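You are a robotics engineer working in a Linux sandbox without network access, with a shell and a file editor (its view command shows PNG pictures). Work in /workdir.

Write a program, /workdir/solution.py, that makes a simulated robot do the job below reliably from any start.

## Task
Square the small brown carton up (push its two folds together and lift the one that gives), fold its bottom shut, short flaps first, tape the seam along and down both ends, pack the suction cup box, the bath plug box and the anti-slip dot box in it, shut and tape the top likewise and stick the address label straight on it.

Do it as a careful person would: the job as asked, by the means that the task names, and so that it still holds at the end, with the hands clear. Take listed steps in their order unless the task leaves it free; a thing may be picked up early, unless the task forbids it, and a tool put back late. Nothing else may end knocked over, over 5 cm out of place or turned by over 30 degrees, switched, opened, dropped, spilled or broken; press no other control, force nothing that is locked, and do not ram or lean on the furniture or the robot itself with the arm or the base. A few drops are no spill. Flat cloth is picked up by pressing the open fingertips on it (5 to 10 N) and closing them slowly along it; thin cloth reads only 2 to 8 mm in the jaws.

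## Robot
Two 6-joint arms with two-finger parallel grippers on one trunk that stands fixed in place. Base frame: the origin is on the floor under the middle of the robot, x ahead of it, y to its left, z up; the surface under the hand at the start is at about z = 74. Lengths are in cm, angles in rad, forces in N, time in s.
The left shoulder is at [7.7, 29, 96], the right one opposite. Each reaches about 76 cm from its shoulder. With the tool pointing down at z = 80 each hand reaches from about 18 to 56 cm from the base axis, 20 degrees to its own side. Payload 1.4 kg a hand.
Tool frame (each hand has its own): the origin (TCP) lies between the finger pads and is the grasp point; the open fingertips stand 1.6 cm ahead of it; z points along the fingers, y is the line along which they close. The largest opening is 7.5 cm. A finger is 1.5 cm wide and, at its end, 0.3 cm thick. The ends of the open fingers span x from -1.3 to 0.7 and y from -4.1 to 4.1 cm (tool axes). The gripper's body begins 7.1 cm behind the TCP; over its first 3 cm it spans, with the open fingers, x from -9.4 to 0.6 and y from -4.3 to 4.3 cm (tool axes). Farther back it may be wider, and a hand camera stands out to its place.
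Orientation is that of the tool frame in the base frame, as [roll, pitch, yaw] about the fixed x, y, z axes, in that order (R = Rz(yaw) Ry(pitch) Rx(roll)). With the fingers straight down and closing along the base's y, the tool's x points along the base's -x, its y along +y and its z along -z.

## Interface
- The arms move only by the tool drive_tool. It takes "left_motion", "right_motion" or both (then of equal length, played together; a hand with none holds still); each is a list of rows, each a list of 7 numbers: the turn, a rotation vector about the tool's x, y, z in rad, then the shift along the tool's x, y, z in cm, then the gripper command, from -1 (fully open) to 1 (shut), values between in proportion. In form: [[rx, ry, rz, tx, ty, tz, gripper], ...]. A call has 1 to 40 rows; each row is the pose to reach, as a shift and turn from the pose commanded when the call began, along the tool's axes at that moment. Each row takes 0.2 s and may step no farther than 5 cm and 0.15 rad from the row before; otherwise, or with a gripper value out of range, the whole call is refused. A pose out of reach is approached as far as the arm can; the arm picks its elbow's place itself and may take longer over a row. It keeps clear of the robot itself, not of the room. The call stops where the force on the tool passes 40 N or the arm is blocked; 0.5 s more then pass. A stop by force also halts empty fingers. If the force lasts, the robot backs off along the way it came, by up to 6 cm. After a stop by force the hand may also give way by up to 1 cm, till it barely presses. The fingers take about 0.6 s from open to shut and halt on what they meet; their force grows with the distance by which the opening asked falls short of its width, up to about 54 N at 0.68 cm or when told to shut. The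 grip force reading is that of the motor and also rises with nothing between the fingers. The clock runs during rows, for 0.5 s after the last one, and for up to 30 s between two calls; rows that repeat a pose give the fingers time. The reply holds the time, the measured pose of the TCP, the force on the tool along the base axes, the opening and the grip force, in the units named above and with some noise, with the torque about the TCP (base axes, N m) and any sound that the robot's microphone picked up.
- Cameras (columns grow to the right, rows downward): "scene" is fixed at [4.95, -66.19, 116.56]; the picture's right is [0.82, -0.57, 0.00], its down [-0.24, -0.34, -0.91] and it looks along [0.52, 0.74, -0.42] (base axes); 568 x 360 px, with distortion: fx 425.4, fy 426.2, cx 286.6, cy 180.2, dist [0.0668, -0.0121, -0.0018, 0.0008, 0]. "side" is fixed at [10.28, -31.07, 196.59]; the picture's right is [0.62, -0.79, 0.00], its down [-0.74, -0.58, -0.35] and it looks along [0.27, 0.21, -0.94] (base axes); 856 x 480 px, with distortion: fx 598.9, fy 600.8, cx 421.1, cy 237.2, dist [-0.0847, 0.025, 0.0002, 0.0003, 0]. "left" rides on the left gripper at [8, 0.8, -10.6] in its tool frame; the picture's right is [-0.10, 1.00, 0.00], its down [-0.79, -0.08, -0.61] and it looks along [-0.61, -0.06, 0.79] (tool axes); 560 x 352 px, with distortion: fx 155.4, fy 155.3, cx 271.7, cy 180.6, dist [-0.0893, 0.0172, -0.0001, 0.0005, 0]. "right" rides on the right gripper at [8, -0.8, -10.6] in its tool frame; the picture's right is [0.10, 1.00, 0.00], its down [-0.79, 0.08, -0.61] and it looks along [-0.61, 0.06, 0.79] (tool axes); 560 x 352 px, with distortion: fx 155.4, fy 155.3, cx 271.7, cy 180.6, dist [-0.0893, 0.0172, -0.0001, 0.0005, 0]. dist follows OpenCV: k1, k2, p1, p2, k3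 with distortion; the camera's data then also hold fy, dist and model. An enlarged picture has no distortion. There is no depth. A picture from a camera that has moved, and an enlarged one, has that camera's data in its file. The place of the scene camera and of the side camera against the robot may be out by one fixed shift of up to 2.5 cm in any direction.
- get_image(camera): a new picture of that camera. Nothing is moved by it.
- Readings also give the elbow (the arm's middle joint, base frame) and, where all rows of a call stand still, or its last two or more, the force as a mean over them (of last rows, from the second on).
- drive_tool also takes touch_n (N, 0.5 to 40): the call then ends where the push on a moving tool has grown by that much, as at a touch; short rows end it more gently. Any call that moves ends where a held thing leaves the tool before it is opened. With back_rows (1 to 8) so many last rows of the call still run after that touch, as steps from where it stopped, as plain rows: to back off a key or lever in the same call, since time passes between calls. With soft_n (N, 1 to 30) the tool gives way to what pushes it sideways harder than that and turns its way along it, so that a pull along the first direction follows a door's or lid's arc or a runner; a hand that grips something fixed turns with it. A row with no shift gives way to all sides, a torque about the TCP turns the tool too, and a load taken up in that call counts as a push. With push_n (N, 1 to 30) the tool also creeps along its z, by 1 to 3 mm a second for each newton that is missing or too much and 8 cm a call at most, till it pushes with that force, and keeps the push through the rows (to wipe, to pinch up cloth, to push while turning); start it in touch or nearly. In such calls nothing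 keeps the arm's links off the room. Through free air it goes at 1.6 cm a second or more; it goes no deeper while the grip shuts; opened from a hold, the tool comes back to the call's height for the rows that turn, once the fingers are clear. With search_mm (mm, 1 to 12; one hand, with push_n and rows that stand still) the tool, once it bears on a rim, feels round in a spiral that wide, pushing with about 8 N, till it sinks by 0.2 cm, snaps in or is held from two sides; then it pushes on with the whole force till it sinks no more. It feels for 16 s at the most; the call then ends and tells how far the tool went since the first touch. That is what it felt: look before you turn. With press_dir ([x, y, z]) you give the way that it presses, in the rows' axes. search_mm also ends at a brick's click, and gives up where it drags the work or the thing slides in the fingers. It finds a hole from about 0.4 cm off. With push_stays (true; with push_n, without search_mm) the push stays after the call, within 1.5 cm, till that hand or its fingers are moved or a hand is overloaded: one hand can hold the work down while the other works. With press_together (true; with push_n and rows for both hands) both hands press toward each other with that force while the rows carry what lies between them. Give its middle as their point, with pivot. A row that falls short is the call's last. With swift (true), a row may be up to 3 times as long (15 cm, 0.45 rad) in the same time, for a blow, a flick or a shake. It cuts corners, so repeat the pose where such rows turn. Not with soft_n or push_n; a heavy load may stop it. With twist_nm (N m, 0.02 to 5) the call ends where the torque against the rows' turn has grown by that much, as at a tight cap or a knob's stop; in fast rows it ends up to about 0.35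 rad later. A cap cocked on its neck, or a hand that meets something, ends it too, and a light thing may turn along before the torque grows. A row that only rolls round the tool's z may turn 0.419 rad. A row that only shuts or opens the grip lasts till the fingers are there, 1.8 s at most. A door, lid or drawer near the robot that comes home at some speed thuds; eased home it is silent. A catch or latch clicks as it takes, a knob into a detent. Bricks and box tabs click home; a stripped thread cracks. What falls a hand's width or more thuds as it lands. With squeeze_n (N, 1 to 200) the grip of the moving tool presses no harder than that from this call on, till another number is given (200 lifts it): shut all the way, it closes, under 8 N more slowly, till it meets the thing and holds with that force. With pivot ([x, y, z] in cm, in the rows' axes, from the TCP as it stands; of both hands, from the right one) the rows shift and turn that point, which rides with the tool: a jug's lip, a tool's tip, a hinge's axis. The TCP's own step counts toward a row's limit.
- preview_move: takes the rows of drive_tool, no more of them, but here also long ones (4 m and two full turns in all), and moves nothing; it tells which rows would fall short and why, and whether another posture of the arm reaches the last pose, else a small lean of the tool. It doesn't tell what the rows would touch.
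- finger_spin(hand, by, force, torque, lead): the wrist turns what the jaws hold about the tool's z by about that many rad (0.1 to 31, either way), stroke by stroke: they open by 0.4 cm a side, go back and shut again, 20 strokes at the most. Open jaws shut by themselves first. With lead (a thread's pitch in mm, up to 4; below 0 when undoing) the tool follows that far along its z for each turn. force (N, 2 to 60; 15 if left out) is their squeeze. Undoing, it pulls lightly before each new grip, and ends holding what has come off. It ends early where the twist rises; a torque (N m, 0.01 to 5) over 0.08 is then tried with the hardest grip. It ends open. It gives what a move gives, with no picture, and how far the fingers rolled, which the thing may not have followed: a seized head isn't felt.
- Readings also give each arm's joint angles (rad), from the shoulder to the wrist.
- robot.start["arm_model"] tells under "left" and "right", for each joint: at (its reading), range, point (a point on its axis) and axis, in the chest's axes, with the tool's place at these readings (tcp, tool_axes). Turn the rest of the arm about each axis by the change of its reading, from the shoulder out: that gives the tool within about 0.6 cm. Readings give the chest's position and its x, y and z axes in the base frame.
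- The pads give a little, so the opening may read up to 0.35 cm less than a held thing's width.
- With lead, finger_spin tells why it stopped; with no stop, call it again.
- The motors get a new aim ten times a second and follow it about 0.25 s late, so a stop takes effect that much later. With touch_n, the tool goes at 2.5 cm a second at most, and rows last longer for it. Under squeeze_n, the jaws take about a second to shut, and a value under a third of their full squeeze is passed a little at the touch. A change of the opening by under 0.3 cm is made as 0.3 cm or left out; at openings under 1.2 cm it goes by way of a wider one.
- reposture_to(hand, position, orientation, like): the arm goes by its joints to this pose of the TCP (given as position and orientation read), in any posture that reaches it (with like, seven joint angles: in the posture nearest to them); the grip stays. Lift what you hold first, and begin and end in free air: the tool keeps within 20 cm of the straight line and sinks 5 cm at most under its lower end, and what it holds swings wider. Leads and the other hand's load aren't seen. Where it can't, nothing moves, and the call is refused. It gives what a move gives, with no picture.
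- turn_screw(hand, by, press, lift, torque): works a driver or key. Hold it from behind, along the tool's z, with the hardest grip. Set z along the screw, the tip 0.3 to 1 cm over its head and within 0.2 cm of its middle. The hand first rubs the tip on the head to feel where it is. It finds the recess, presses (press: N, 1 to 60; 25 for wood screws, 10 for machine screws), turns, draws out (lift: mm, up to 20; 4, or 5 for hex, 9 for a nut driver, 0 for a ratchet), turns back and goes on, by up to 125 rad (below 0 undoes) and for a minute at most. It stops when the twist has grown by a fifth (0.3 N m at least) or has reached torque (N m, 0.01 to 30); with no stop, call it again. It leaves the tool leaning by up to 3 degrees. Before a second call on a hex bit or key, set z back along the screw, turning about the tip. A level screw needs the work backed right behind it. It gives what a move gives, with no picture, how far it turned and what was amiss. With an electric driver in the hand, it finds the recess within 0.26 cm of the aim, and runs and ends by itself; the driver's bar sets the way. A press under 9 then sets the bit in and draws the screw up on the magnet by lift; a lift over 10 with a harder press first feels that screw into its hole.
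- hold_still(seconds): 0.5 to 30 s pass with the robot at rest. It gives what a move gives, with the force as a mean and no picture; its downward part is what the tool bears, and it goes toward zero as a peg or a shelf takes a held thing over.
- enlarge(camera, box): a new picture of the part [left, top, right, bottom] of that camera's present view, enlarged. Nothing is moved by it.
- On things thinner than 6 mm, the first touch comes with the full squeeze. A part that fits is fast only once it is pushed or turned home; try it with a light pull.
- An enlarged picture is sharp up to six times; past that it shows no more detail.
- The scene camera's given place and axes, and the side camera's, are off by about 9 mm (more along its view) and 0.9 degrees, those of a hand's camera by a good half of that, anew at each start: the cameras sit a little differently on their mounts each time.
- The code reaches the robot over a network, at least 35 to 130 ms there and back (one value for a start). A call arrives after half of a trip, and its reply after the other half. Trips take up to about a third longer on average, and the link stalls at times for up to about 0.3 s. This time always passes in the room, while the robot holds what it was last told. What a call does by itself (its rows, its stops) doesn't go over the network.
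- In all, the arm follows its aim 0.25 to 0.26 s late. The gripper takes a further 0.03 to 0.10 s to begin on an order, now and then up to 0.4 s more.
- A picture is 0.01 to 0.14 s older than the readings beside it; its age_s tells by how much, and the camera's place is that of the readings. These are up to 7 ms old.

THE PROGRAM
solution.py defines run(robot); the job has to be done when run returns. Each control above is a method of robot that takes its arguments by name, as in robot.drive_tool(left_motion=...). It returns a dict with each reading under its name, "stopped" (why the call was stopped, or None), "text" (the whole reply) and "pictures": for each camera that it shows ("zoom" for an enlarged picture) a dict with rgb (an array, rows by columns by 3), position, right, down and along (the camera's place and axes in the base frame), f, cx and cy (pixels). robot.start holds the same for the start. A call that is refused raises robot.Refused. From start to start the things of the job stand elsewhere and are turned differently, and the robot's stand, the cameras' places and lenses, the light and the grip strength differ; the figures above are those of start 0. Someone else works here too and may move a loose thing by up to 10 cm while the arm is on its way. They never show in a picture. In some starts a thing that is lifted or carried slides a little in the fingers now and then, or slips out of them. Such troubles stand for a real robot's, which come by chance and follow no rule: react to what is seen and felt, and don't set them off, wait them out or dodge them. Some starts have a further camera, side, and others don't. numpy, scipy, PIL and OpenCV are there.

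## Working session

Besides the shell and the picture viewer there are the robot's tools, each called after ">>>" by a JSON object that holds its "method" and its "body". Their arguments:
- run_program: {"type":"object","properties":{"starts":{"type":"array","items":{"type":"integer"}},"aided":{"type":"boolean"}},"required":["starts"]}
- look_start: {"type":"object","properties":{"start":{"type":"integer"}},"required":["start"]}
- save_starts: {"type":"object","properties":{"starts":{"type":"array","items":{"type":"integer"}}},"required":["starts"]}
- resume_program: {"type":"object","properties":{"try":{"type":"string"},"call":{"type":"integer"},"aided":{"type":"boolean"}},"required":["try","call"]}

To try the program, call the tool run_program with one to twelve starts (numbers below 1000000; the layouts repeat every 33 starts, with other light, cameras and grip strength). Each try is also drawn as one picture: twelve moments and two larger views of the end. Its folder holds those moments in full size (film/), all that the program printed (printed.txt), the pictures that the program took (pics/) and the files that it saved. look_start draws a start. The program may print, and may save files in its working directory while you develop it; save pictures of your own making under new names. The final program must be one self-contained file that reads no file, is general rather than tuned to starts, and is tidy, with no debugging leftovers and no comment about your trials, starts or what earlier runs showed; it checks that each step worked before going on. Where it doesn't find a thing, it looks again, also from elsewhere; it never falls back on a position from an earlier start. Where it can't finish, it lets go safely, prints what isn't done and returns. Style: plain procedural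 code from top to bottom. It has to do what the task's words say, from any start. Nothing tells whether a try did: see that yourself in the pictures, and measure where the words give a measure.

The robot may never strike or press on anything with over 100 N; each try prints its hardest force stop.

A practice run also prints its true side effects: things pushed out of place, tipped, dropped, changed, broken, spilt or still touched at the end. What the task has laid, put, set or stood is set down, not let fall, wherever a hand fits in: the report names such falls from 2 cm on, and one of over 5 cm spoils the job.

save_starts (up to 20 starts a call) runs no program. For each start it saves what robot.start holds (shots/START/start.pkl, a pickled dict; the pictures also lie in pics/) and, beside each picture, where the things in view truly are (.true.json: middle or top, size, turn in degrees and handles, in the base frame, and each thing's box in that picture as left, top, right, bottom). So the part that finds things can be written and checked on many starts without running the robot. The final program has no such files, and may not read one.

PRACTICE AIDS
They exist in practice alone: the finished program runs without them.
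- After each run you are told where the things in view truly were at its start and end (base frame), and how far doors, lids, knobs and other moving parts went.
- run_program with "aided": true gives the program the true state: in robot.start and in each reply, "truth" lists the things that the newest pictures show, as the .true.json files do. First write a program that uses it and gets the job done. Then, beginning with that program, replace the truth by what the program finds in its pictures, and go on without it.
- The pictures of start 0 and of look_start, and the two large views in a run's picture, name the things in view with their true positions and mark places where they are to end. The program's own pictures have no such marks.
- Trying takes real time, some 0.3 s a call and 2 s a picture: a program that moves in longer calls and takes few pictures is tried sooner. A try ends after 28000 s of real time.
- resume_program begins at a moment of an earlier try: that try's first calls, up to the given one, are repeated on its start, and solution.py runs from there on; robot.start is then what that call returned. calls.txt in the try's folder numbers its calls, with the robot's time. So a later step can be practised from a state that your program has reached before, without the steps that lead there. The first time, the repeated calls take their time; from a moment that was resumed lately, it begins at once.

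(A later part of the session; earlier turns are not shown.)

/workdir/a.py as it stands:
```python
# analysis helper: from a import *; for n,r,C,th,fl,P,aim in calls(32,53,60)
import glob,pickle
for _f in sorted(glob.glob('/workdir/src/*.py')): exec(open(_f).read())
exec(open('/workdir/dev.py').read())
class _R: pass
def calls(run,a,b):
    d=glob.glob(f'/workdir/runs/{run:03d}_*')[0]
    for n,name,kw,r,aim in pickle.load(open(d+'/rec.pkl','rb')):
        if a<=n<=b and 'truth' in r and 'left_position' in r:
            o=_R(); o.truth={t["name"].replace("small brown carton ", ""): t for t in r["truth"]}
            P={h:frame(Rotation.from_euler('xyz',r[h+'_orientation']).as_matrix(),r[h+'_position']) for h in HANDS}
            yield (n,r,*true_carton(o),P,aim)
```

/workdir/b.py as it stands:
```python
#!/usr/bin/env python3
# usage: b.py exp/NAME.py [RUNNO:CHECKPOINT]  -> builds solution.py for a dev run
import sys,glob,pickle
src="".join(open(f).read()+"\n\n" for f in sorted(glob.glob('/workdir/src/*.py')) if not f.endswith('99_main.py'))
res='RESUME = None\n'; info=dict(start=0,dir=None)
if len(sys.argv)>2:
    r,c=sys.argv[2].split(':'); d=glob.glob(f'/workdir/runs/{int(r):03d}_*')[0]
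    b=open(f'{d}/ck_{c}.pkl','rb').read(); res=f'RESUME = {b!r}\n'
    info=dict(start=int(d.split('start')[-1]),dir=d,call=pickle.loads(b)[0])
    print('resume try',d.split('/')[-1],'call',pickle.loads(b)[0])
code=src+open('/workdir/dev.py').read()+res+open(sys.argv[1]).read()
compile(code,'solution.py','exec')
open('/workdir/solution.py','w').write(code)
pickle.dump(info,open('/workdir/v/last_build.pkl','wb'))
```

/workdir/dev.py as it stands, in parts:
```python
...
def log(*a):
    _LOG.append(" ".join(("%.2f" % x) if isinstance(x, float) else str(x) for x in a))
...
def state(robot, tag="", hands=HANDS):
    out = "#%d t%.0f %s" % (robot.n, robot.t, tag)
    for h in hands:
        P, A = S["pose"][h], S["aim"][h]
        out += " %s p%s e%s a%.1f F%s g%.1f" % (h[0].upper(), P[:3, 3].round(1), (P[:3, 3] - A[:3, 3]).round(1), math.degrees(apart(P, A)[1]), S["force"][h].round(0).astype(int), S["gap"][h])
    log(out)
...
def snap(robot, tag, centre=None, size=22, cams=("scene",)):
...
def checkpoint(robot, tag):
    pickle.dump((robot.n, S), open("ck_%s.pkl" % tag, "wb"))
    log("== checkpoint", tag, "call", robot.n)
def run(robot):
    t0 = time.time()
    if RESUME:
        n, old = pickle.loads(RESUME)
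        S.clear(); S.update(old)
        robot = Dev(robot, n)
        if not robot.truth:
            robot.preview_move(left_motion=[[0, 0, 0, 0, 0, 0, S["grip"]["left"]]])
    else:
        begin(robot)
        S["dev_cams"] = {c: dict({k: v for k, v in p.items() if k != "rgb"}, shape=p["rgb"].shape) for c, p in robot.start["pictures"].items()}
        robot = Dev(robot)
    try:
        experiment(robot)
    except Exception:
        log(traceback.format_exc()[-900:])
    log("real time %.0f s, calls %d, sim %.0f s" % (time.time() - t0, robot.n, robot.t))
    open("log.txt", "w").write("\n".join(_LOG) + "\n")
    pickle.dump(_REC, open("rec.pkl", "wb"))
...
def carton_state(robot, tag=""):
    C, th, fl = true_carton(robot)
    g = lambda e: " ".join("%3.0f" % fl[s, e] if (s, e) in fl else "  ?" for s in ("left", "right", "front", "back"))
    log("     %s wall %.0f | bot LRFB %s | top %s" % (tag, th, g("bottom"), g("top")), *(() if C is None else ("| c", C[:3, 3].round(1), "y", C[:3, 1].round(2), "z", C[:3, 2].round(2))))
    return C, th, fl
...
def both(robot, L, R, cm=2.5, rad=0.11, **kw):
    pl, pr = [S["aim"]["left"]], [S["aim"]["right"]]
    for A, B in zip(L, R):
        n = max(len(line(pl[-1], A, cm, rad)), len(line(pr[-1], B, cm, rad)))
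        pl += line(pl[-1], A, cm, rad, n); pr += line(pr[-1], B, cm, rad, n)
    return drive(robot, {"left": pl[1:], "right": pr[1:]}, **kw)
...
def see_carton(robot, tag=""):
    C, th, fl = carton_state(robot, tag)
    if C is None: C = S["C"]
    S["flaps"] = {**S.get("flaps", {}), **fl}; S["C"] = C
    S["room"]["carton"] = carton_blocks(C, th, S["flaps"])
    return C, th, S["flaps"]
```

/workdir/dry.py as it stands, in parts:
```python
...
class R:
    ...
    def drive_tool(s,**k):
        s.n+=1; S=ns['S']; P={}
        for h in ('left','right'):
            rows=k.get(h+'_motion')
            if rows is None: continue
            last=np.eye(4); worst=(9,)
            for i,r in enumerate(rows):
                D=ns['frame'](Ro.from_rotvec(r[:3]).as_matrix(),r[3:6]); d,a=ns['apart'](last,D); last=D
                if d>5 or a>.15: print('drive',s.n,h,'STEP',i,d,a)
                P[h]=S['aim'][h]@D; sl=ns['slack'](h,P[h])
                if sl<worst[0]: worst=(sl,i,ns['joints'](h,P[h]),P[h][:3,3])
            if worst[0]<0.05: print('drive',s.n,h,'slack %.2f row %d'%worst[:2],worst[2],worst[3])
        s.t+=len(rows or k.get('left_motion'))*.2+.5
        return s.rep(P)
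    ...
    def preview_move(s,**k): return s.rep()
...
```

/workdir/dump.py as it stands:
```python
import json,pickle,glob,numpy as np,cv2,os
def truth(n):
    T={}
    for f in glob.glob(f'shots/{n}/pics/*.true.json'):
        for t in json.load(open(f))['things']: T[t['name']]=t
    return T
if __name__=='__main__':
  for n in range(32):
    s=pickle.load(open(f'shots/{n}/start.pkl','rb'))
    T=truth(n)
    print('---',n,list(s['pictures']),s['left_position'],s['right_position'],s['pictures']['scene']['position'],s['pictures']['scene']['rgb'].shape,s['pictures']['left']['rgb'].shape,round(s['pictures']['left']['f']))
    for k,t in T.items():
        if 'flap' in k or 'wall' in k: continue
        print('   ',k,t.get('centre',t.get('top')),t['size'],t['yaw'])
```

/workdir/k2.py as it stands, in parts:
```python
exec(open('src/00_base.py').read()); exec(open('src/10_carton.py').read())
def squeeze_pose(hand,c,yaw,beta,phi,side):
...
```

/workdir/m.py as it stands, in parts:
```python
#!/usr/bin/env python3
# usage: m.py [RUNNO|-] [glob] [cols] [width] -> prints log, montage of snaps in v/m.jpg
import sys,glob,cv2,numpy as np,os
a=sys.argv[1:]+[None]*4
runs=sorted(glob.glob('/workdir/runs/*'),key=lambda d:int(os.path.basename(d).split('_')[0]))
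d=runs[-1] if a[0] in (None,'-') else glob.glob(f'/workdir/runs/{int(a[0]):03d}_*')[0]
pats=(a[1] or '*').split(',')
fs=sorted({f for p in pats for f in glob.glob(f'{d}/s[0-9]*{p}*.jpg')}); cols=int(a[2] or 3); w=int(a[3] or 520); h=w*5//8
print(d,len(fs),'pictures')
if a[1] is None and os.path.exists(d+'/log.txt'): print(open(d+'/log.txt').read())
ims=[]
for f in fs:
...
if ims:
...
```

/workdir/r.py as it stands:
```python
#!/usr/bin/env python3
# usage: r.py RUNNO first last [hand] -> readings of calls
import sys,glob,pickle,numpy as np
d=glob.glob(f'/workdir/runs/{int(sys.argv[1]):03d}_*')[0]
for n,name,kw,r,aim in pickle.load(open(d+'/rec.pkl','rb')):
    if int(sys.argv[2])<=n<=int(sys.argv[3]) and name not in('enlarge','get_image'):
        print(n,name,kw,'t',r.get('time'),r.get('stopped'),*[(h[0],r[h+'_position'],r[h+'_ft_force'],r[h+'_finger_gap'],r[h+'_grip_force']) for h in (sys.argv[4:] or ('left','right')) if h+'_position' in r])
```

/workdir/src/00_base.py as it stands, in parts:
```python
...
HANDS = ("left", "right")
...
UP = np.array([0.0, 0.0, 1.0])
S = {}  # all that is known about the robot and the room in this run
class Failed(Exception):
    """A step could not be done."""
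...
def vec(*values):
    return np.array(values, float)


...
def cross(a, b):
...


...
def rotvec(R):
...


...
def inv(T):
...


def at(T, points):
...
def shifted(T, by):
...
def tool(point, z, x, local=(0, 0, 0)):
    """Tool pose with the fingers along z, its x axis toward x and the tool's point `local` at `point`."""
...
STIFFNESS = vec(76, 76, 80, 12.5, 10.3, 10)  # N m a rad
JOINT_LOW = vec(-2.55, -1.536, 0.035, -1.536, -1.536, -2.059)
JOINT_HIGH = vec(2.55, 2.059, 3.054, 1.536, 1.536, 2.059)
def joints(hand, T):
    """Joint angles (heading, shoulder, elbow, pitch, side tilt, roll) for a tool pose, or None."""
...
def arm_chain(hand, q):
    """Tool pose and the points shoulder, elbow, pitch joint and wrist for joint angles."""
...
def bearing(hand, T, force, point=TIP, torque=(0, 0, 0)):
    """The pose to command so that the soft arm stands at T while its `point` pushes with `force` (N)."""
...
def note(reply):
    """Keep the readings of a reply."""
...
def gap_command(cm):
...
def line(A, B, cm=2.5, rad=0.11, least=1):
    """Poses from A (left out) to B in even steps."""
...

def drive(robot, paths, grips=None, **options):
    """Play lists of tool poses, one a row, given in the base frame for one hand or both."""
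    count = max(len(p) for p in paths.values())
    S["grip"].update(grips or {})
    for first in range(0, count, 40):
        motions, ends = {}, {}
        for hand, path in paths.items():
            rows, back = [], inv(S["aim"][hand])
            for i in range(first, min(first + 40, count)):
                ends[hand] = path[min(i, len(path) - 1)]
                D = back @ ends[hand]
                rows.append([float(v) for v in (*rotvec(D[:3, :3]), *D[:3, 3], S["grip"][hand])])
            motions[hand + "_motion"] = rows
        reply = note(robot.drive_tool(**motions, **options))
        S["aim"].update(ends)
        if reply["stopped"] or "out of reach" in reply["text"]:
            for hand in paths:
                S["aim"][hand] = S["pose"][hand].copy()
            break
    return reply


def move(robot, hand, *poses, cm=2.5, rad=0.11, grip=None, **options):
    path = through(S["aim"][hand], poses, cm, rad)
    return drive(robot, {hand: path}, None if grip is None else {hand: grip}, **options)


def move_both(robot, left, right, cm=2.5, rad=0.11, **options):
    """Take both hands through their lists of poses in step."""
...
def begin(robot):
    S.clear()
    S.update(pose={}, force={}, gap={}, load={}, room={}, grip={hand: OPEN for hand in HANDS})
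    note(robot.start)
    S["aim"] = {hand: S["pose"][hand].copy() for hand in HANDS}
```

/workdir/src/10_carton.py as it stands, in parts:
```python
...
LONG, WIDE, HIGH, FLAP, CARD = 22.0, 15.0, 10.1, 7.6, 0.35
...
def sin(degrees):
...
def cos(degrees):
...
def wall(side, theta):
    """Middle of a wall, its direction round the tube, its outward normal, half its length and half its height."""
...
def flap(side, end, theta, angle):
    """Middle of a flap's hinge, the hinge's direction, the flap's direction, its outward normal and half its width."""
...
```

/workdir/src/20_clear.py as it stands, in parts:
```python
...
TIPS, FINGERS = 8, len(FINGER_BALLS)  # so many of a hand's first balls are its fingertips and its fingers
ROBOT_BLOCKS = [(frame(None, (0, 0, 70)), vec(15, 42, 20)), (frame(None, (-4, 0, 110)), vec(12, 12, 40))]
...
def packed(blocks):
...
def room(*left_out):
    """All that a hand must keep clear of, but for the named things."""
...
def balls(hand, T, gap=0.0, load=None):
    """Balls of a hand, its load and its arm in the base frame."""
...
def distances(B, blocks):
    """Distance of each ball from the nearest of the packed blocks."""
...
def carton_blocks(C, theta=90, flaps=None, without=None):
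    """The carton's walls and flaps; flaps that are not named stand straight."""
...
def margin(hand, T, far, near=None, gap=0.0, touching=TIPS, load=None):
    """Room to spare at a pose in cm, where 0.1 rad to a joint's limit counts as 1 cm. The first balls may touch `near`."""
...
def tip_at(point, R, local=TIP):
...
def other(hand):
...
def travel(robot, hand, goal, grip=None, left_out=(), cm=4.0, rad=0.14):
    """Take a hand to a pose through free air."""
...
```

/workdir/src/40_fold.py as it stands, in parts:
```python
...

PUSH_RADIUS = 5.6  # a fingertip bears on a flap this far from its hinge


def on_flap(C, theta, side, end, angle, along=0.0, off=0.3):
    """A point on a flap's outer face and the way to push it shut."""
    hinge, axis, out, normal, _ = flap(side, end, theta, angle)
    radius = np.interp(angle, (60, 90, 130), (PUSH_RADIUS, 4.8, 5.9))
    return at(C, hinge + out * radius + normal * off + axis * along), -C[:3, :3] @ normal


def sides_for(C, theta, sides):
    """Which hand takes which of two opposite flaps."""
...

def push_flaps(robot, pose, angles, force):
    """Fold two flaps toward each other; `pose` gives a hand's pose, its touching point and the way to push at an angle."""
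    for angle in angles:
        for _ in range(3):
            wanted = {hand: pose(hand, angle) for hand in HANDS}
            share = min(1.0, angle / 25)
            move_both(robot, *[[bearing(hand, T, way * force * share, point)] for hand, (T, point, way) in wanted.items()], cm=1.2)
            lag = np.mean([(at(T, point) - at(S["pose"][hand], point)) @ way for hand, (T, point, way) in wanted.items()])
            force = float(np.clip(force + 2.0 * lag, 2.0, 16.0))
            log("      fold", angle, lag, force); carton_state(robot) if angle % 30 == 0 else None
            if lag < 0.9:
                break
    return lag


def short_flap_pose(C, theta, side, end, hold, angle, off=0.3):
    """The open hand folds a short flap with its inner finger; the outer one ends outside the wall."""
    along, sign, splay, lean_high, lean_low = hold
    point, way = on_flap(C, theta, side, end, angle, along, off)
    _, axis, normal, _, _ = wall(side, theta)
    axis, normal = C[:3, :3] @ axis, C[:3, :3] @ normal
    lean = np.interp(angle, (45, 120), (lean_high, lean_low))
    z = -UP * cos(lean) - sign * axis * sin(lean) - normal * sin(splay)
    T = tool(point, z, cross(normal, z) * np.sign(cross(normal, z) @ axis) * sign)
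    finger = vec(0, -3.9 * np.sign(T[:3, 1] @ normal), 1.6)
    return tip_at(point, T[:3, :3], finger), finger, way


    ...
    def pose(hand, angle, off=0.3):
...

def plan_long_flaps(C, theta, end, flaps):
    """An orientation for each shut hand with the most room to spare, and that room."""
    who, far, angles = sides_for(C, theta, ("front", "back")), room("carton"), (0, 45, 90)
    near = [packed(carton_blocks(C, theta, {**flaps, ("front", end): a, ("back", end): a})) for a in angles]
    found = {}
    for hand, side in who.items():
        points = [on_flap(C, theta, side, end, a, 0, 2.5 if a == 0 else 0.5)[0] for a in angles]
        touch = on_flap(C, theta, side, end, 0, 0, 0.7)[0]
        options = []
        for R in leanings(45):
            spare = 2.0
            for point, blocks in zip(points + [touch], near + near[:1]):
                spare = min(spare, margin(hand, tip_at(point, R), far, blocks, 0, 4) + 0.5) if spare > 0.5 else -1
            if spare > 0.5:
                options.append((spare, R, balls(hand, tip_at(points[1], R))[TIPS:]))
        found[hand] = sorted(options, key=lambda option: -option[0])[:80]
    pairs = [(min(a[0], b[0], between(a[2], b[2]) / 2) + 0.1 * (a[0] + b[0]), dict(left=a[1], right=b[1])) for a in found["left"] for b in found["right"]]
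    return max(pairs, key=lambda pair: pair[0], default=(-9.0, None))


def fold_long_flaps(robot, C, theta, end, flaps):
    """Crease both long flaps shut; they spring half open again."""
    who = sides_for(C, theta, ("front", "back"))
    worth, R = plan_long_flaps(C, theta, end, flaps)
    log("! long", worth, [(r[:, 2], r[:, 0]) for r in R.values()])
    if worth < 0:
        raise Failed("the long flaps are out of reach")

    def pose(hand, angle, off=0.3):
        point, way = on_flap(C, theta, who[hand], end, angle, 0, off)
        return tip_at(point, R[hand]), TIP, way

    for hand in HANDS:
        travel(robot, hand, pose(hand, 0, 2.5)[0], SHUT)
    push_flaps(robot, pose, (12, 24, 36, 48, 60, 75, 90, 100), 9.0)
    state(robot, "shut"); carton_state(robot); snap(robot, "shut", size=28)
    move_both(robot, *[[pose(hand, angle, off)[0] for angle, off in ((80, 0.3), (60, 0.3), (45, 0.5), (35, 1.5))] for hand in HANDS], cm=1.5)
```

```bash
cd /workdir && python3 - <<'E'
import re
s=open('src/00_base.py').read()
old=s[s.index("def drive(robot"):s.index("def move(robot")]
new='''def ahead_of_friction(hand, path):
    """The poses to command for a path: each joint is led by as much as its friction makes it trail."""
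    sent, last = [], joints(hand, S["aim"][hand])
    for T in path:
        q = joints(hand, T)
        if q is not None and last is not None:
            S["lead"][hand] = np.clip(S["lead"][hand] + 4 * (q - last) / JOINT_PLAY, -1, 1)
            T = arm_chain(hand, np.clip(q + S["lead"][hand] * S["play"][hand], JOINT_LOW + 0.005, JOINT_HIGH - 0.005))[0]
        sent.append(T)
        last = q
    return sent


def drive(robot, paths, grips=None, **options):
    """Play lists of tool poses, one a row, given in the base frame for one hand or both."""
    S["grip"].update(grips or {})
    count = max(len(p) for p in paths.values())
    rows = {hand: [S["sent"][hand]] for hand in paths}
    for poses in zip(*[ahead_of_friction(hand, path + path[-1:] * (count - len(path))) for hand, path in paths.items()]):
        parts = max(len(line(rows[hand][-1], T, 4.9, 0.148)) for hand, T in zip(paths, poses))
        for hand, T in zip(paths, poses):
            rows[hand] += line(rows[hand][-1], T, 4.9, 0.148, parts)
    for first in range(1, len(rows[hand]), 40):
        motions = {}
        for hand in paths:
            steps = [inv(S["sent"][hand]) @ T for T in rows[hand][first:first + 40]]
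            motions[hand + "_motion"] = [[float(v) for v in (*rotvec(D[:3, :3]), *D[:3, 3], S["grip"][hand])] for D in steps]
        reply = note(robot.drive_tool(**motions, **options))
        cut_short = reply["stopped"] or "out of reach" in reply["text"]
        for hand in paths:
            S["aim"][hand] = S["pose"][hand].copy() if cut_short else paths[hand][-1]
            S["sent"][hand] = S["pose"][hand].copy() if cut_short else rows[hand][:first + 40][-1]
            S["lead"][hand] *= not cut_short
        if cut_short:
            break
    return reply


'''
s=s.replace(old,new)
s=s.replace('''JOINT_LOW =''','''JOINT_PLAY = np.radians([0.22, 0.7, 0.7, 0.6, 0.5, 0.45])  # by so much a joint trails its command
JOINT_LOW =''',1)
s=s.replace('''    S["aim"] = {hand: S["pose"][hand].copy() for hand in HANDS}''','''    S.update(aim=dict(S["pose"]), sent=dict(S["pose"]), lead={hand: np.zeros(6) for hand in HANDS}, play=dict.fromkeys(HANDS, JOINT_PLAY))''')
open('src/00_base.py','w').write(s)
d=open('dev.py').read()
d=d.replace('''        S.clear(); S.update(old)
''','''        S.clear(); S.update(old)
        S.setdefault("sent", dict(S["aim"])); S.setdefault("lead", {h: np.zeros(6) for h in HANDS}); S.setdefault("play", dict.fromkeys(HANDS, JOINT_PLAY))
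''')
open('dev.py','w').write(d)
r=open('dry.py').read()
r=r.replace("P[h]=S['aim'][h]@D","P[h]=S['sent'][h]@D")
open('dry.py','w').write(r)

f=open('src/40_fold.py').read()
f=f.replace('PUSH_RADIUS = 5.6','PUSH_RADIUS = 6.2')
f=f.replace("radius = np.interp(angle, (60, 90, 130), (PUSH_RADIUS, 4.8, 5.9))","radius = np.interp(angle, (40, 90, 130), (PUSH_RADIUS, 5.0, 5.9))")
old=f[f.index("def push_flaps"):f.index("def short_flap_pose")]
new='''def push_flaps(robot, pose, angles, force):
    """Fold two flaps toward each other; `pose` gives a hand's pose, its touching point and the way to push at an angle."""
    forces = dict.fromkeys(HANDS, force)
    for angle in angles:
        for _ in range(3):
            wanted = {hand: pose(hand, angle) for hand in HANDS}
            share = np.interp(angle, (0, 30, 90), (0, 0.7, 1))
            move_both(robot, *[[bearing(hand, T, way * forces[hand] * share, point)] for hand, (T, point, way) in wanted.items()], cm=1.2)
            lags = {hand: (at(T, point) - at(S["pose"][hand], point)) @ way for hand, (T, point, way) in wanted.items()}
            forces = {hand: float(np.clip(forces[hand] + 2.0 * lags[hand], 2.0, 16.0)) for hand in HANDS}
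            log("      fold", angle, *lags.values(), "F", *forces.values(), *[(at(S["pose"][hand], point) - at(T, point)).round(1) for hand, (T, point, way) in wanted.items()]); carton_state(robot)
            if sum(lags.values()) < 1.6:
                break
    return sum(lags.values()) / 2


'''
f=f.replace(old,new)
f=f.replace("spare = min(spare, margin(hand, tip_at(point, R), far, blocks, 0, 4) + 0.5) if spare > 0.5 else -1","spare = min(spare, margin(hand, tip_at(point, R), far, blocks, 0, 4) + 0.3) if spare > 0.5 else -1")
f=f.replace("push_flaps(robot, pose, (12, 24, 36, 48, 60, 75, 90, 100), 9.0)","push_flaps(robot, pose, (0, 12, 24, 36, 48, 60, 75, 90, 100), 7.0)")
open('src/40_fold.py','w').write(f)
E
cat > exp/f4.py <<'E'
def experiment(robot):
    C, th, fl = see_carton(robot)
    S["dev_centre"] = vec(40, -14, 90)
    fold_long_flaps(robot, C, th, "bottom", fl)
    see_carton(robot); snap(robot, "rest", size=28); checkpoint(robot, "long")
E
./b.py exp/f4.py 32:short && ./dry.py
```

```text
resume try 032_start0 call 50
! long 1.41 [(array([-0.  , -0.71, -0.71]), array([ 0.5 ,  0.61, -0.61])), (array([ 0.35,  0.61, -0.71]), array([ 0.57, -0.74, -0.35]))]
real time 1 s, calls 64, sim 20 s
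```

>>> {"method": "resume_program", "body": {"try": "032_start0", "call": 50, "aided": true}}

```text
start 0: the program ran to its end; ended at 134 s after 14 calls; force stops 0; side effects: none; picture: runs/033_start0/film.png
truly, at the start (base frame, cm): suction cup box middle [30.2, 14.2, 75.8], turned -61.0 degrees; small brown carton inside top [39.8, -7.0, 81.8], turned -87.0 degrees; bath plug box middle [47.3, 17.1, 75.5], turned 116.0 degrees; anti-slip dot box middle [32.8, 26.1, 75.3], turned 164.0 degrees; address label middle [60.8, 14.3, 81.5], turned -78.0 degrees; small brown carton left bottom flap middle [35.6, -3.7, 74.8], turned to 0.0 degrees (shut 90.0, open 0.0); small brown carton front bottom flap middle [35.4, -7.3, 74.2], turned to 0.0 degrees (shut 90.0, open 0.0); small brown carton back bottom flap middle [36.1, -22.2, 75.1], turned to 0.0 degrees (shut 90.0, open 0.0); small brown carton left wall middle [44.1, -3.3, 74.8], turned to 2.0 degrees (shut 90.0, open 0.0); small brown carton right bottom flap middle [36.6, -25.7, 74.4], turned to -0.0 degrees (shut 90.0, open 0.0); small brown carton back wall middle [44.9, -21.8, 75.1], turned to 178.0 degrees (shut 90.0, open 0.0); small brown carton right wall middle [45.1, -25.3, 74.4], turned to 2.0 degrees (shut 90.0, open 0.0); small brown carton left top flap middle [52.6, -2.9, 74.8], turned to 0.0 degrees (shut 90.0, open 0.0); small brown carton front top flap middle [53.1, -6.4, 74.2], turned to 0.0 degrees (shut 90.0, open 0.0); small brown carton back top flap middle [53.8, -21.4, 75.1], turned to 0.0 degrees (shut 90.0, open 0.0); label feeder middle [64.1, 15.0, 77.7], turned -78.0 degrees
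truly, at the end (base frame, cm): small brown carton middle [36.7, -16.6, 86.6], turned -57.0 degrees; suction cup box middle [30.2, 14.2, 75.8], turned -61.0 degrees; small brown carton inside top [43.2, -12.5, 91.1], turned -57.0 degrees; bath plug box middle [47.3, 17.1, 75.5], turned 116.0 degrees; anti-slip dot box middle [32.8, 26.1, 75.3], turned 164.0 degrees; address label middle [60.8, 14.3, 81.5], turned -78.0 degrees; small brown carton front bottom flap middle [36.7, -16.6, 95.5], turned to -0.1 degrees (shut 90.0, open 0.0); small brown carton back bottom flap middle [47.8, -10.2, 94.5], turned to 42.3 degrees (shut 90.0, open 0.0); small brown carton left bottom flap middle [39.3, -6.6, 91.3], turned to 90.6 degrees (shut 90.0, open 0.0); small brown carton right bottom flap middle [47.5, -18.9, 91.1], turned to 92.9 degrees (shut 90.0, open 0.0); small brown carton back wall middle [50.0, -8.9, 86.6], turned to 92.6 degrees (shut 90.0, open 0.0); small brown carton left wall middle [37.3, -3.3, 86.6], turned to 87.4 degrees (shut 90.0, open 0.0); small brown carton right wall middle [49.4, -22.1, 86.6], turned to 87.4 degrees (shut 90.0, open 0.0); small brown carton front top flap middle [36.7, -16.6, 77.8], turned to -0.4 degrees (shut 90.0, open 0.0); small brown carton back top flap middle [49.9, -8.9, 77.8], turned to 1.4 degrees (shut 90.0, open 0.0); small brown carton left top flap middle [37.3, -3.3, 78.2], turned to -0.0 degrees (shut 90.0, open 0.0)
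truly, parts that move: small brown carton left bottom flap turns from 90 (shut) to 0 (open) degrees: 0 at the start, 0 to 169.9 on the way, 90.6 at the end; small brown carton front bottom flap turns from 90 (shut) to 0 (open) degrees: 0 at the start, -5.5 to 14.6 on the way, -0.1 at the end; small brown carton back bottom flap turns from 90 (shut) to 0 (open) degrees: 0 at the start, -4.6 to 84.7 on the way, 42.3 at the end; small brown carton left wall turns from 90 (shut) to 0 (open) degrees: 2 at the start, 2 to 87.5 on the way, 87.4 at the end; small brown carton right bottom flap turns from 90 (shut) to 0 (open) degrees: -0 at the start, -0 to 170.6 on the way, 92.9 at the end; small brown carton back wall turns from 90 (shut) to 0 (open) degrees: 178 at the start, 92.5 to 178 on the way, 92.6 at the end; small brown carton right wall turns from 90 (shut) to 0 (open) degrees: 2 at the start, 2 to 87.5 on the way, 87.4 at the end; small brown carton left top flap turns from 90 (shut) to 0 (open) degrees: 0 at the start, 0 to 0 on the way, -0 at the end
```

```bash
cd /workdir && ./m.py - | cut -c1-200
```

```text
/workdir/runs/033_start0 2 pictures
      wall 87 | bot LRFB 101 102  -1  -1 | top  -0   0   1   ? | c [ 39.  -15.6  86.6] y [-0.55  0.84 -0.  ] z [-0. -0. -1.]
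! long 1.41 [(array([-0.  , -0.71, -0.71]), array([ 0.5 ,  0.61, -0.61])), (array([ 0.35,  0.61, -0.71]), array([ 0.57, -0.74, -0.35]))]
      fold 0 0.66 0.17 F 8.31 7.35 [ 0.5  0.4 -0.5] [-0.2 -0.1 -0.4]
      wall 87 | bot LRFB  97  98   1   2 | top   ?   0   1   0 | c [ 38.6 -15.7  86.6] y [-0.55  0.84 -0.  ] z [ 0. -0. -1.]
      fold 12 0.74 0.44 F 9.79 8.22 [ 0.7  0.5 -0.6] [-0.5 -0.3 -0.6]
      wall 87 | bot LRFB  96  96   9  10 | top   ?   0   0   1 | c [ 38.7 -15.7  86.6] y [-0.55  0.84 -0.  ] z [ 0. -0. -1.]
      fold 24 -0.22 0.73 F 9.34 9.68 [ 0.1  0.2 -1. ] [-1.1 -0.6 -1. ]
      wall 87 | bot LRFB  96  96  15  28 | top   ?   0  -1   2 | c [ 38.9 -15.6  86.6] y [-0.55  0.84 -0.  ] z [ 0. -0. -1.]
      fold 36 -1.24 0.17 F 6.86 10.01 [-0.5  0.3 -1.7] [-1.5 -0.9 -2.2]
      wall 87 | bot LRFB  96  96   9  53 | top   ?   0  -2   2 | c [ 39.9 -14.7  86.6] y [-0.58  0.82 -0.  ] z [ 0. -0. -1.]
      fold 48 -0.47 -0.60 F 5.92 8.81 [ 0.4  0.7 -1.3] [-2.3 -1.1 -3.1]
      wall 87 | bot LRFB  96  96   4  58 | top   ?   0  -2   3 | c [ 40.3 -14.4  86.6] y [-0.56  0.83 -0.  ] z [ 0. -0. -1.]
      fold 60 -0.51 -1.62 F 4.90 5.57 [ 0.5  0.8 -1.1] [-2.8 -1.3 -3.6]
      wall 87 | bot LRFB  96  95   2  67 | top   ?   0  -2   3 | c [ 40.4 -14.3  86.6] y [-0.56  0.83 -0.  ] z [ 0. -0. -1.]
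      fold 75 -0.19 -2.38 F 4.51 2.00 [ 1.   0.8 -0.6] [-2.7 -1.3 -3.3]
      wall 87 | bot LRFB  93  93   2  75 | top   ?   0  -2   3 | c [ 40.8 -14.3  86.6] y [-0.54  0.84 -0.  ] z [-0. -0. -1.]
      fold 90 -0.38 -2.56 F 3.76 2.00 [ 1.1  0.8 -0.4] [-2.3 -1.1 -2.6]
      wall 87 | bot LRFB  93  93   2  85 | top   ?   0  -2   4 | c [ 41.1 -14.1  86.6] y [-0.54  0.84 -0.  ] z [-0. -0. -1.]
      fold 100 -1.30 -1.87 F 2.00 2.00 [ 0.8  1.  -1.1] [-1.2 -0.7 -1.7]
      wall 87 | bot LRFB  92  93   2  47 | top  -0   ?  -2   2 | c [ 43.1 -12.9  86.6] y [-0.53  0.85  0.  ] z [-0.  0. -1.]
#61 t131 shut L p[ 42.1 -12.4  91.2] e[ 1.2 -0.4  1.5] a3.7 F[-2  1  0] g0.0 R p[ 35.  -18.3  90.6] e[-0.3 -0.3 -0.5] a1.3 F[ 0 -1  1] g0.0
      wall 87 | bot LRFB  92  93   2  47 | top  -0   ?  -2   2 | c [ 43.1 -12.9  86.6] y [-0.53  0.85  0.  ] z [-0.  0. -1.]
      wall 87 | bot LRFB  91  93  -0  42 | top  -0   ?  -0   1 | c [ 43.4 -12.7  86.6] y [-0.54  0.84  0.  ] z [-0.  0. -1.]
== checkpoint long call 64
real time 22 s, calls 64, sim 134 s
```

View /workdir/v/m.jpg

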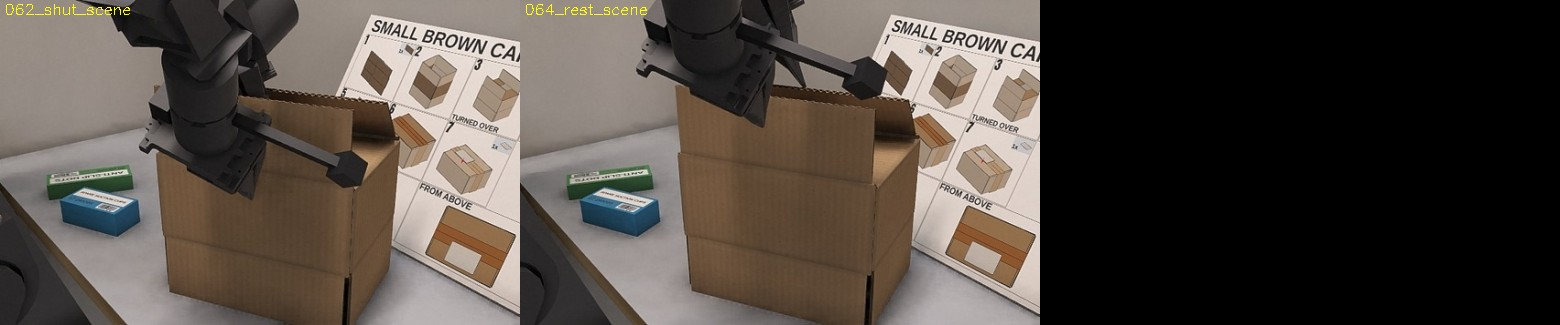

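```bash
cd /workdir && python3 - <<'E'
f=open('src/40_fold.py').read()
old=f[f.index("def plan_long_flaps"):]
new='''def palm_pose(C, theta, side, end, hold, inward, height):
    """The open hand leans away from a flap: its upper fingertip folds the flap, its lower one comes to rest on the wall."""
    sign, splay, lean = hold
    hinge, axis, _, normal, _ = flap(side, end, theta, 0)
    axis, normal = C[:3, :3] @ axis, C[:3, :3] @ normal
    y = sign * (normal * cos(splay) - UP * sin(splay))
    z = -(UP * cos(splay) + normal * sin(splay)) * cos(lean) + axis * sin(lean)
    finger = vec(0, -sign * (palm_gap(splay) + 0.3) / 2, 1.6)
    return tool(at(C, hinge) + normal * (CARD / 2 + 0.2 - inward) + UP * height, z, cross(y, z), finger), finger, normal


def palm_gap(splay):
    return min(7.5, PALM_REACH / cos(splay) - 0.3)


def plan_long_flaps(C, theta, end, flaps):
    """The hold of each hand with the most room to spare, and that room."""
    who, far = sides_for(C, theta, ("front", "back")), room("carton")
    stages = ((-2.5, PALM_HEIGHT, 0), (PALM_REACH, PALM_HEIGHT, 45), (PALM_REACH, 0, 90))
    near = [packed(carton_blocks(C, theta, {**flaps, ("front", end): a, ("back", end): a})) for _, _, a in stages]
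    found = {}
    for hand, side in who.items():
        options = []
        for hold in [(sign, splay, lean) for sign in (1, -1) for splay in (40, 45, 50) for lean in range(-45, 46, 15)]:
            spare = min(margin(hand, palm_pose(C, theta, side, end, hold, inward, height)[0], far, blocks, palm_gap(hold[1]), TIPS)
                        for (inward, height, _), blocks in zip(stages, near))
            options.append((min(spare, 1.5) - abs(hold[2]) / 150 + (hold[1] - 50) / 30, hold))
        found[hand] = max(options)
    return min(worth for worth, _ in found.values()), {hand: hold for hand, (_, hold) in found.items()}


def fold_long_flaps(robot, C, theta, end, flaps):
    """Crease both long flaps shut; they spring half open again."""
    who = sides_for(C, theta, ("front", "back"))
    worth, holds = plan_long_flaps(C, theta, end, flaps)
    log("! long", worth, holds)
    if worth < -0.3:
        raise Failed("the long flaps are out of reach")

    def push(*steps):
        poses = {hand: [] for hand in HANDS}
        for hand in HANDS:
            for inward, height, squeeze, down in steps:
                T, finger, normal = palm_pose(C, theta, who[hand], end, holds[hand], inward, height)
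                poses[hand].append(bearing(hand, T, -normal * squeeze - UP * down, finger))
        move_both(robot, *poses.values(), cm=1.0)
        errors = [at(S["pose"][hand], finger) - at(T, finger) for hand in HANDS for T, finger, _ in [palm_pose(C, theta, who[hand], end, holds[hand], inward, height)]]
        log("      push", steps[-1], *[e.round(1) for e in errors]); carton_state(robot)
        return errors

    for hand in HANDS:
        travel(robot, hand, palm_pose(C, theta, who[hand], end, holds[hand], -2.5, PALM_HEIGHT)[0], gap_command(palm_gap(holds[hand][1])))
    push((0, PALM_HEIGHT, 0, 0))
    push((2, PALM_HEIGHT, 6, 0))
    push((PALM_REACH, PALM_HEIGHT, 8, 2))
    snap(robot, "palm", size=28)
    push((PALM_REACH, 2.5, 4, 7))
    push((PALM_REACH, 0, 2, 11))
    state(robot, "shut"); snap(robot, "shut", size=28)
    push((PALM_REACH - 0.5, 0, 0, 0), (3.5, 4, 0, 0), (0, 6, 0, 0))
'''
f=f.replace(old,new)
f=f.replace("\n\n\ndef on_flap","\nPALM_REACH, PALM_HEIGHT = 4.8, 4.7  # how far in and how high a fingertip holds a half folded long flap\n\n\ndef on_flap",1)
open('src/40_fold.py','w').write(f)
E
./b.py exp/f4.py 32:short && ./dry.py
```

```text
resume try 032_start0 call 50
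! long 0.52 {'left': (1, 50, -45), 'right': (1, 50, 0)}
real time 1 s, calls 61, sim 24 s
```

>>> {"method": "resume_program", "body": {"try": "032_start0", "call": 50, "aided": true}}

```text
start 0: the program ran to its end; ended at 133 s after 11 calls; force stops 0; side effects: order carton is still touched; order carton back is still touched; order carton back bottom is still touched; order carton front bottom is still touched; picture: runs/034_start0/film.png
truly, at the start (base frame, cm): suction cup box middle [30.2, 14.2, 75.8], turned -61.0 degrees; small brown carton inside top [39.8, -7.0, 81.8], turned -87.0 degrees; bath plug box middle [47.3, 17.1, 75.5], turned 116.0 degrees; anti-slip dot box middle [32.8, 26.1, 75.3], turned 164.0 degrees; address label middle [60.8, 14.3, 81.5], turned -78.0 degrees; small brown carton left bottom flap middle [35.6, -3.7, 74.8], turned to 0.0 degrees (shut 90.0, open 0.0); small brown carton front bottom flap middle [35.4, -7.3, 74.2], turned to 0.0 degrees (shut 90.0, open 0.0); small brown carton back bottom flap middle [36.1, -22.2, 75.1], turned to 0.0 degrees (shut 90.0, open 0.0); small brown carton left wall middle [44.1, -3.3, 74.8], turned to 2.0 degrees (shut 90.0, open 0.0); small brown carton right bottom flap middle [36.6, -25.7, 74.4], turned to -0.0 degrees (shut 90.0, open 0.0); small brown carton back wall middle [44.9, -21.8, 75.1], turned to 178.0 degrees (shut 90.0, open 0.0); small brown carton right wall middle [45.1, -25.3, 74.4], turned to 2.0 degrees (shut 90.0, open 0.0); small brown carton left top flap middle [52.6, -2.9, 74.8], turned to 0.0 degrees (shut 90.0, open 0.0); small brown carton front top flap middle [53.1, -6.4, 74.2], turned to 0.0 degrees (shut 90.0, open 0.0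); small brown carton back top flap middle [53.8, -21.4, 75.1], turned to 0.0 degrees (shut 90.0, open 0.0); label feeder middle [64.1, 15.0, 77.7], turned -78.0 degrees
truly, at the end (base frame, cm): small brown carton middle [32.2, -19.6, 86.6], turned -59.0 degrees; suction cup box middle [30.2, 14.2, 75.8], turned -61.0 degrees; small brown carton inside top [38.8, -15.6, 91.1], turned -59.0 degrees; bath plug box middle [47.3, 17.1, 75.5], turned 116.0 degrees; anti-slip dot box middle [32.8, 26.1, 75.3], turned 164.0 degrees; address label middle [60.8, 14.3, 81.5], turned -78.0 degrees; small brown carton front bottom flap middle [35.5, -17.6, 91.7], turned to 90.3 degrees (shut 90.0, open 0.0); small brown carton back bottom flap middle [42.4, -14.1, 91.6], turned to 90.4 degrees (shut 90.0, open 0.0); small brown carton back wall middle [45.7, -12.2, 86.6], turned to 92.6 degrees (shut 90.0, open 0.0); small brown carton left bottom flap middle [35.0, -9.7, 91.2], turned to 91.0 degrees (shut 90.0, open 0.0); small brown carton right bottom flap middle [42.9, -22.1, 91.1], turned to 92.9 degrees (shut 90.0, open 0.0); small brown carton front top flap middle [31.9, -19.8, 77.8], turned to -5.3 degrees (shut 90.0, open 0.0); small brown carton back top flap middle [45.2, -12.5, 77.7], turned to 8.2 degrees (shut 90.0, open 0.0); small brown carton left wall middle [33.1, -6.3, 86.6], turned to 87.4 degrees (shut 90.0, open 0.0); small brown carton right wall middle [44.8, -25.4, 86.6], turned to 87.4 degrees (shut 90.0, open 0.0); small brown carton left top flap middle [33.1, -6.3, 78.1], turned to -0.0 degrees (shut 90.0, open 0.0)
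truly, parts that move: small brown carton left bottom flap turns from 90 (shut) to 0 (open) degrees: 0 at the start, 0 to 101.4 on the way, 91 at the end; small brown carton front bottom flap turns from 90 (shut) to 0 (open) degrees: 0 at the start, -1.4 to 90.3 on the way, 90.3 at the end; small brown carton back bottom flap turns from 90 (shut) to 0 (open) degrees: 0 at the start, -1.4 to 90.4 on the way, 90.4 at the end; small brown carton left wall turns from 90 (shut) to 0 (open) degrees: 2 at the start, 2 to 87.4 on the way, 87.4 at the end; small brown carton right bottom flap turns from 90 (shut) to 0 (open) degrees: -0 at the start, -0 to 102.1 on the way, 92.9 at the end; small brown carton back wall turns from 90 (shut) to 0 (open) degrees: 178 at the start, 92.6 to 178 on the way, 92.6 at the end; small brown carton right wall turns from 90 (shut) to 0 (open) degrees: 2 at the start, 2 to 87.4 on the way, 87.4 at the end; small brown carton left top flap turns from 90 (shut) to 0 (open) degrees: 0 at the start, 0 to 0 on the way, -0 at the end
```

```bash
cd /workdir && ./m.py - | cut -c1-200; ./r.py 34 53 61
```

```text
/workdir/runs/034_start0 3 pictures
      wall 87 | bot LRFB 101 102  -1  -1 | top  -0   0   1   ? | c [ 39.  -15.6  86.6] y [-0.55  0.84 -0.  ] z [-0. -0. -1.]
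! long 0.52 {'left': (1, 50, -45), 'right': (1, 50, 0)}
      push (0, 4.7, 0, 0) [ 0.5  0.3 -0.9] [-0.  -0.1 -0.5]
      wall 87 | bot LRFB  98  99   1   1 | top  -0   ?   1   0 | c [ 38.7 -15.7  86.7] y [-0.55  0.84  0.  ] z [ 0.  0. -1.]
      push (2, 4.7, 6, 0) [ 1.4  1.  -1.1] [-0.2 -0.1 -0.5]
      wall 87 | bot LRFB  95  94  18  14 | top  -0   ?  -0   0 | c [ 39.1 -15.4  86.7] y [-0.55  0.84  0.  ] z [ 0.  0. -1.]
      push (4.8, 4.7, 8, 2) [-0.2 -0.8  0.3] [-0.2 -0.2 -0.7]
      wall 87 | bot LRFB  95  93  55  45 | top   ?   0  -1   4 | c [ 38.4 -16.2  86.6] y [-0.52  0.85 -0.  ] z [-0. -0. -1.]
      push (4.8, 2.5, 4, 7) [ 0.1 -0.3 -0.7] [-0.2 -0.4 -0.9]
      wall 87 | bot LRFB  94  93  73  67 | top   ?   0  -2   5 | c [ 38.6 -16.1  86.6] y [-0.52  0.85 -0.  ] z [-0. -0. -1.]
   #58 drive_tool right hand out of reach, approached as far as the arm can: row 6 (row 6: the arm would meet the robot's body; short by 0.8 cm and 0.017 rad)
      push (4.8, 0, 2, 11) [ 0.6  0.1 -0.5] [-0.1 -0.3 -0.1]
      wall 87 | bot LRFB  91  93  90  90 | top  -0   ?  -5   8 | c [ 38.9 -15.9  86.6] y [-0.52  0.85 -0.  ] z [-0. -0. -1.]
#58 t132 shut L p[ 44.6 -11.2  89.2] e[0. 0. 0.] a0.0 F[ 1  1 13] g7.1 R p[ 32.9 -19.3  89.7] e[0. 0. 0.] a0.0 F[-4 -1 12] g7.3
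   #60 drive_tool right hand out of reach, approached as far as the arm can: row 1 (row 1: the arm would meet the robot's body; short by 0.7 cm and 0.035 rad)
      push (0, 6, 0, 0) [-3.4 -2.4 -6.5] [ 3.9  2.3 -6.1]
      wall 87 | bot LRFB  91  93  90  90 | top  -0   ?  -5   8 | c [ 38.9 -15.9  86.6] y [-0.52  0.85 -0.  ] z [-0. -0. -1.]
      wall 87 | bot LRFB  91  93  90  90 | top  -0   ?  -5   8 | c [ 38.9 -15.9  86.6] y [-0.52  0.85 -0.  ] z [-0. -0. -1.]
== checkpoint long call 61
real time 22 s, calls 61, sim 133 s

53 drive_tool {} t 123.7 None ('l', [48.54, -8.35, 93.44], [1.8, -0.4, -0.2], 7.18, 0.1) ('r', [28.96, -21.79, 94.1], [-0.8, -1.2, -2.9], 7.18, 0.1)
54 drive_tool {} t 125.6 None ('l', [47.78, -8.77, 93.28], [9.6, 5.1, 0.0], 7.12, 0.1) ('r', [30.51, -20.75, 94.18], [-9.7, -6.5, 0.8], 7.14, 0.2)
55 drive_tool {} t 127.1 None ('l', [43.97, -12.21, 94.58], [8.6, 2.9, 3.6], 7.21, 1.3) ('r', [32.84, -19.26, 94.01], [-8.1, -4.6, 1.5], 7.22, 1.9)
57 drive_tool {} t 129.7 None ('l', [44.23, -11.62, 91.43], [-1.6, 2.2, 7.3], 7.23, 2.4) ('r', [32.8, -19.41, 91.58], [-4.1, -0.5, 8.1], 7.24, 2.8)
58 drive_tool {} t 131.8 None ('l', [44.62, -11.22, 89.15], [1.4, 1.0, 13.1], 7.07, 11.4) ('r', [32.94, -19.33, 89.74], [-4.1, -1.3, 12.1], 7.27, 6.2)
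60 drive_tool {} t 132.8 None ('l', [44.67, -11.2, 89.01], [-2.1, 2.9, 10.1], 7.25, 5.6) ('r', [32.94, -19.33, 89.74], [-3.7, -1.1, 12.0], 7.27, 6.3)
```

View /workdir/v/m.jpg

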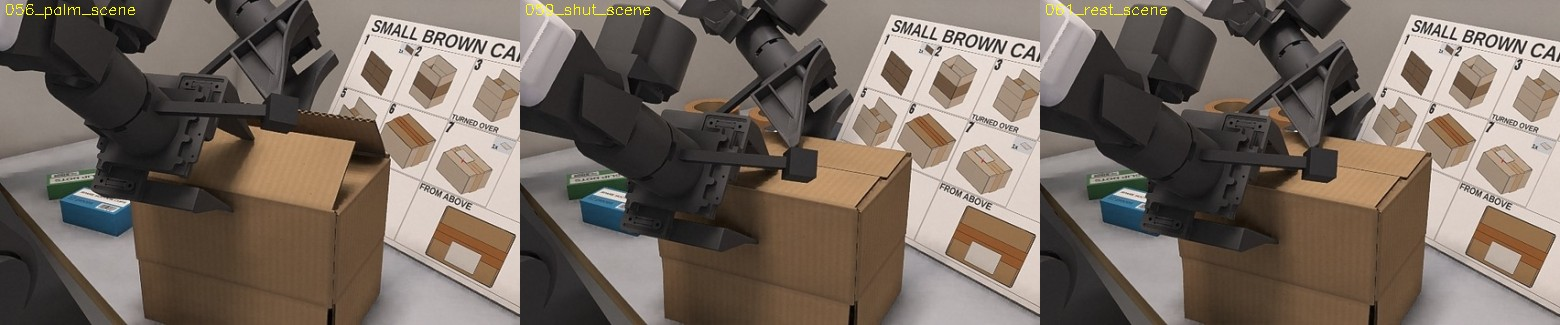

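```bash
cd /workdir && cat > k7.py <<'E'
from a import *
for n,r,C,th,fl,P,aim in calls(34,57,58):
    q=joints('right',P['right']); print(q, r['right_joint angles'], r['right_elbow']); print(np.array(arm_chain('right',q)[1]))
    B=balls('right',P['right'],7.2); d=distances(B,packed(ROBOT_BLOCKS)); i=np.argsort(d)[:4]; print(i,d[i],B[i])
    print(at(P['right'],(8.4,0,-11.3)))
E
python3 k7.py; grep -h -o "row [0-9]*: [^;]*;" runs/*/log.txt | sed 's/row [0-9]*: //' | sort | uniq -c
cat > exp/p1.py <<'E'
def experiment(robot):
    dice = np.random.default_rng(1); out = []
    low, high = JOINT_LOW + .05, JOINT_HIGH - .05
    for hand in HANDS:
        far = shifted(S["aim"][other(hand)], vec(10, 35 if hand == "right" else -35, 8))
        move(robot, other(hand), far)
        A = S["sent"][hand]; q0 = joints(hand, A)
        for k in range(110):
            while True:
                q = dice.uniform(np.maximum(low, vec(-1.6, -.8, 1.2, -9, -9, -9)), np.minimum(high, vec(1.6, 1.5, 3.0, 9, 9, 9)))
                T, pts = arm_chain(hand, q)
                if 78 < T[2, 3] < 108 and 14 < T[0, 3] < 45 and abs(T[1, 3]) < 45 and T[2, 2] < 0.1 and pts[-1][0] < 30 and T[1, 3] * (1 if hand == "left" else -1) > -15: break
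            qs = [q0 + (q - q0) * (i + 1) / 30 for i in range(30)]
            steps = [inv(A) @ arm_chain(hand, x)[0] for x in qs]
            try:
                r = robot.preview_move(**{hand + "_motion": [[float(v) for v in (*rotvec(D[:3, :3]), *D[:3, 3], -1)] for D in steps]})
                out.append((hand, qs, r["text"]))
            except robot.Refused as e: log(e)
        move(robot, other(hand), shifted(far, -vec(10, 35 if hand == "right" else -35, 8)))
    pickle.dump(out, open("probe.pkl", "wb"))
E
./b.py exp/p1.py && ./dry.py
```

```text
[ 0.5  -0.59  2.83  0.06  0.05 -1.61] [0.504, -0.585, 0.0, 2.826, 0.054, 1.525, -1.609] [-4.99, -36.08, 118.0]
[[  7.75 -29.04  96.  ]
 [ -5.04 -36.06 118.  ]
 [ 15.07 -25.02 107.51]
 [ 19.93 -22.35 102.61]]
[28 14 25 27] [6.52 6.69 7.94 8.87] [[ 22.03 -17.22  95.15   2.2 ]
 [ 22.39 -15.93  91.74   0.9 ]
 [ 23.74 -19.93  95.14   2.2 ]
 [ 23.49 -16.31  97.09   2.2 ]]
[ 30.13 -31.04  99.05]
[ 0.5  -0.52  2.9  -0.11  0.04 -1.6 ] [0.503, -0.517, 0.0, 2.899, -0.11, 1.525, -1.604] [-3.72, -35.31, 118.98]
[[  7.75 -29.04  96.  ]
 [ -3.65 -35.31 118.97]
 [ 14.92 -25.09 105.28]
 [ 19.87 -22.37 100.5 ]]
[28 14 25 29] [5.59 6.64 7.16 7.57] [[ 22.12 -17.15  93.15   2.2 ]
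 [ 22.54 -15.81  89.76   0.9 ]
 [ 23.82 -19.86  93.13   2.2 ]
 [ 22.86 -20.48  97.51   3.3 ]]
[ 30.09 -31.05  97.01]
      9 joint 4 at its end (1 is at the shoulder);
     20 the arm can't take that pose from this posture;
      2 the arm would meet the robot's body;
drive 1 right slack 0.00 row 10 [-0.1   0.24  1.26  1.53  0.02 -0.1 ] [ 36.51 -33.03 104.9 ]
drive 2 right slack 0.00 row 0 [-0.28  0.4   0.97  1.53  0.02 -0.28] [ 41.08 -41.06 106.7 ]
drive 3 left slack -1.00 row 14 None [ 45.35  47.25 106.45]
drive 4 left slack -1.00 row 0 None [ 39.66  46.34 106.78]
real time 2 s, calls 224, sim 15 s
```

```bash
cd /workdir && sed -i 's/vec(10, 35 if hand == "right" else -35, 8)/vec(2, 35 if hand == "right" else -35, -2)/g' exp/p1.py && ./b.py exp/p1.py && ./dry.py
```

```text
real time 1 s, calls 224, sim 14 s
```

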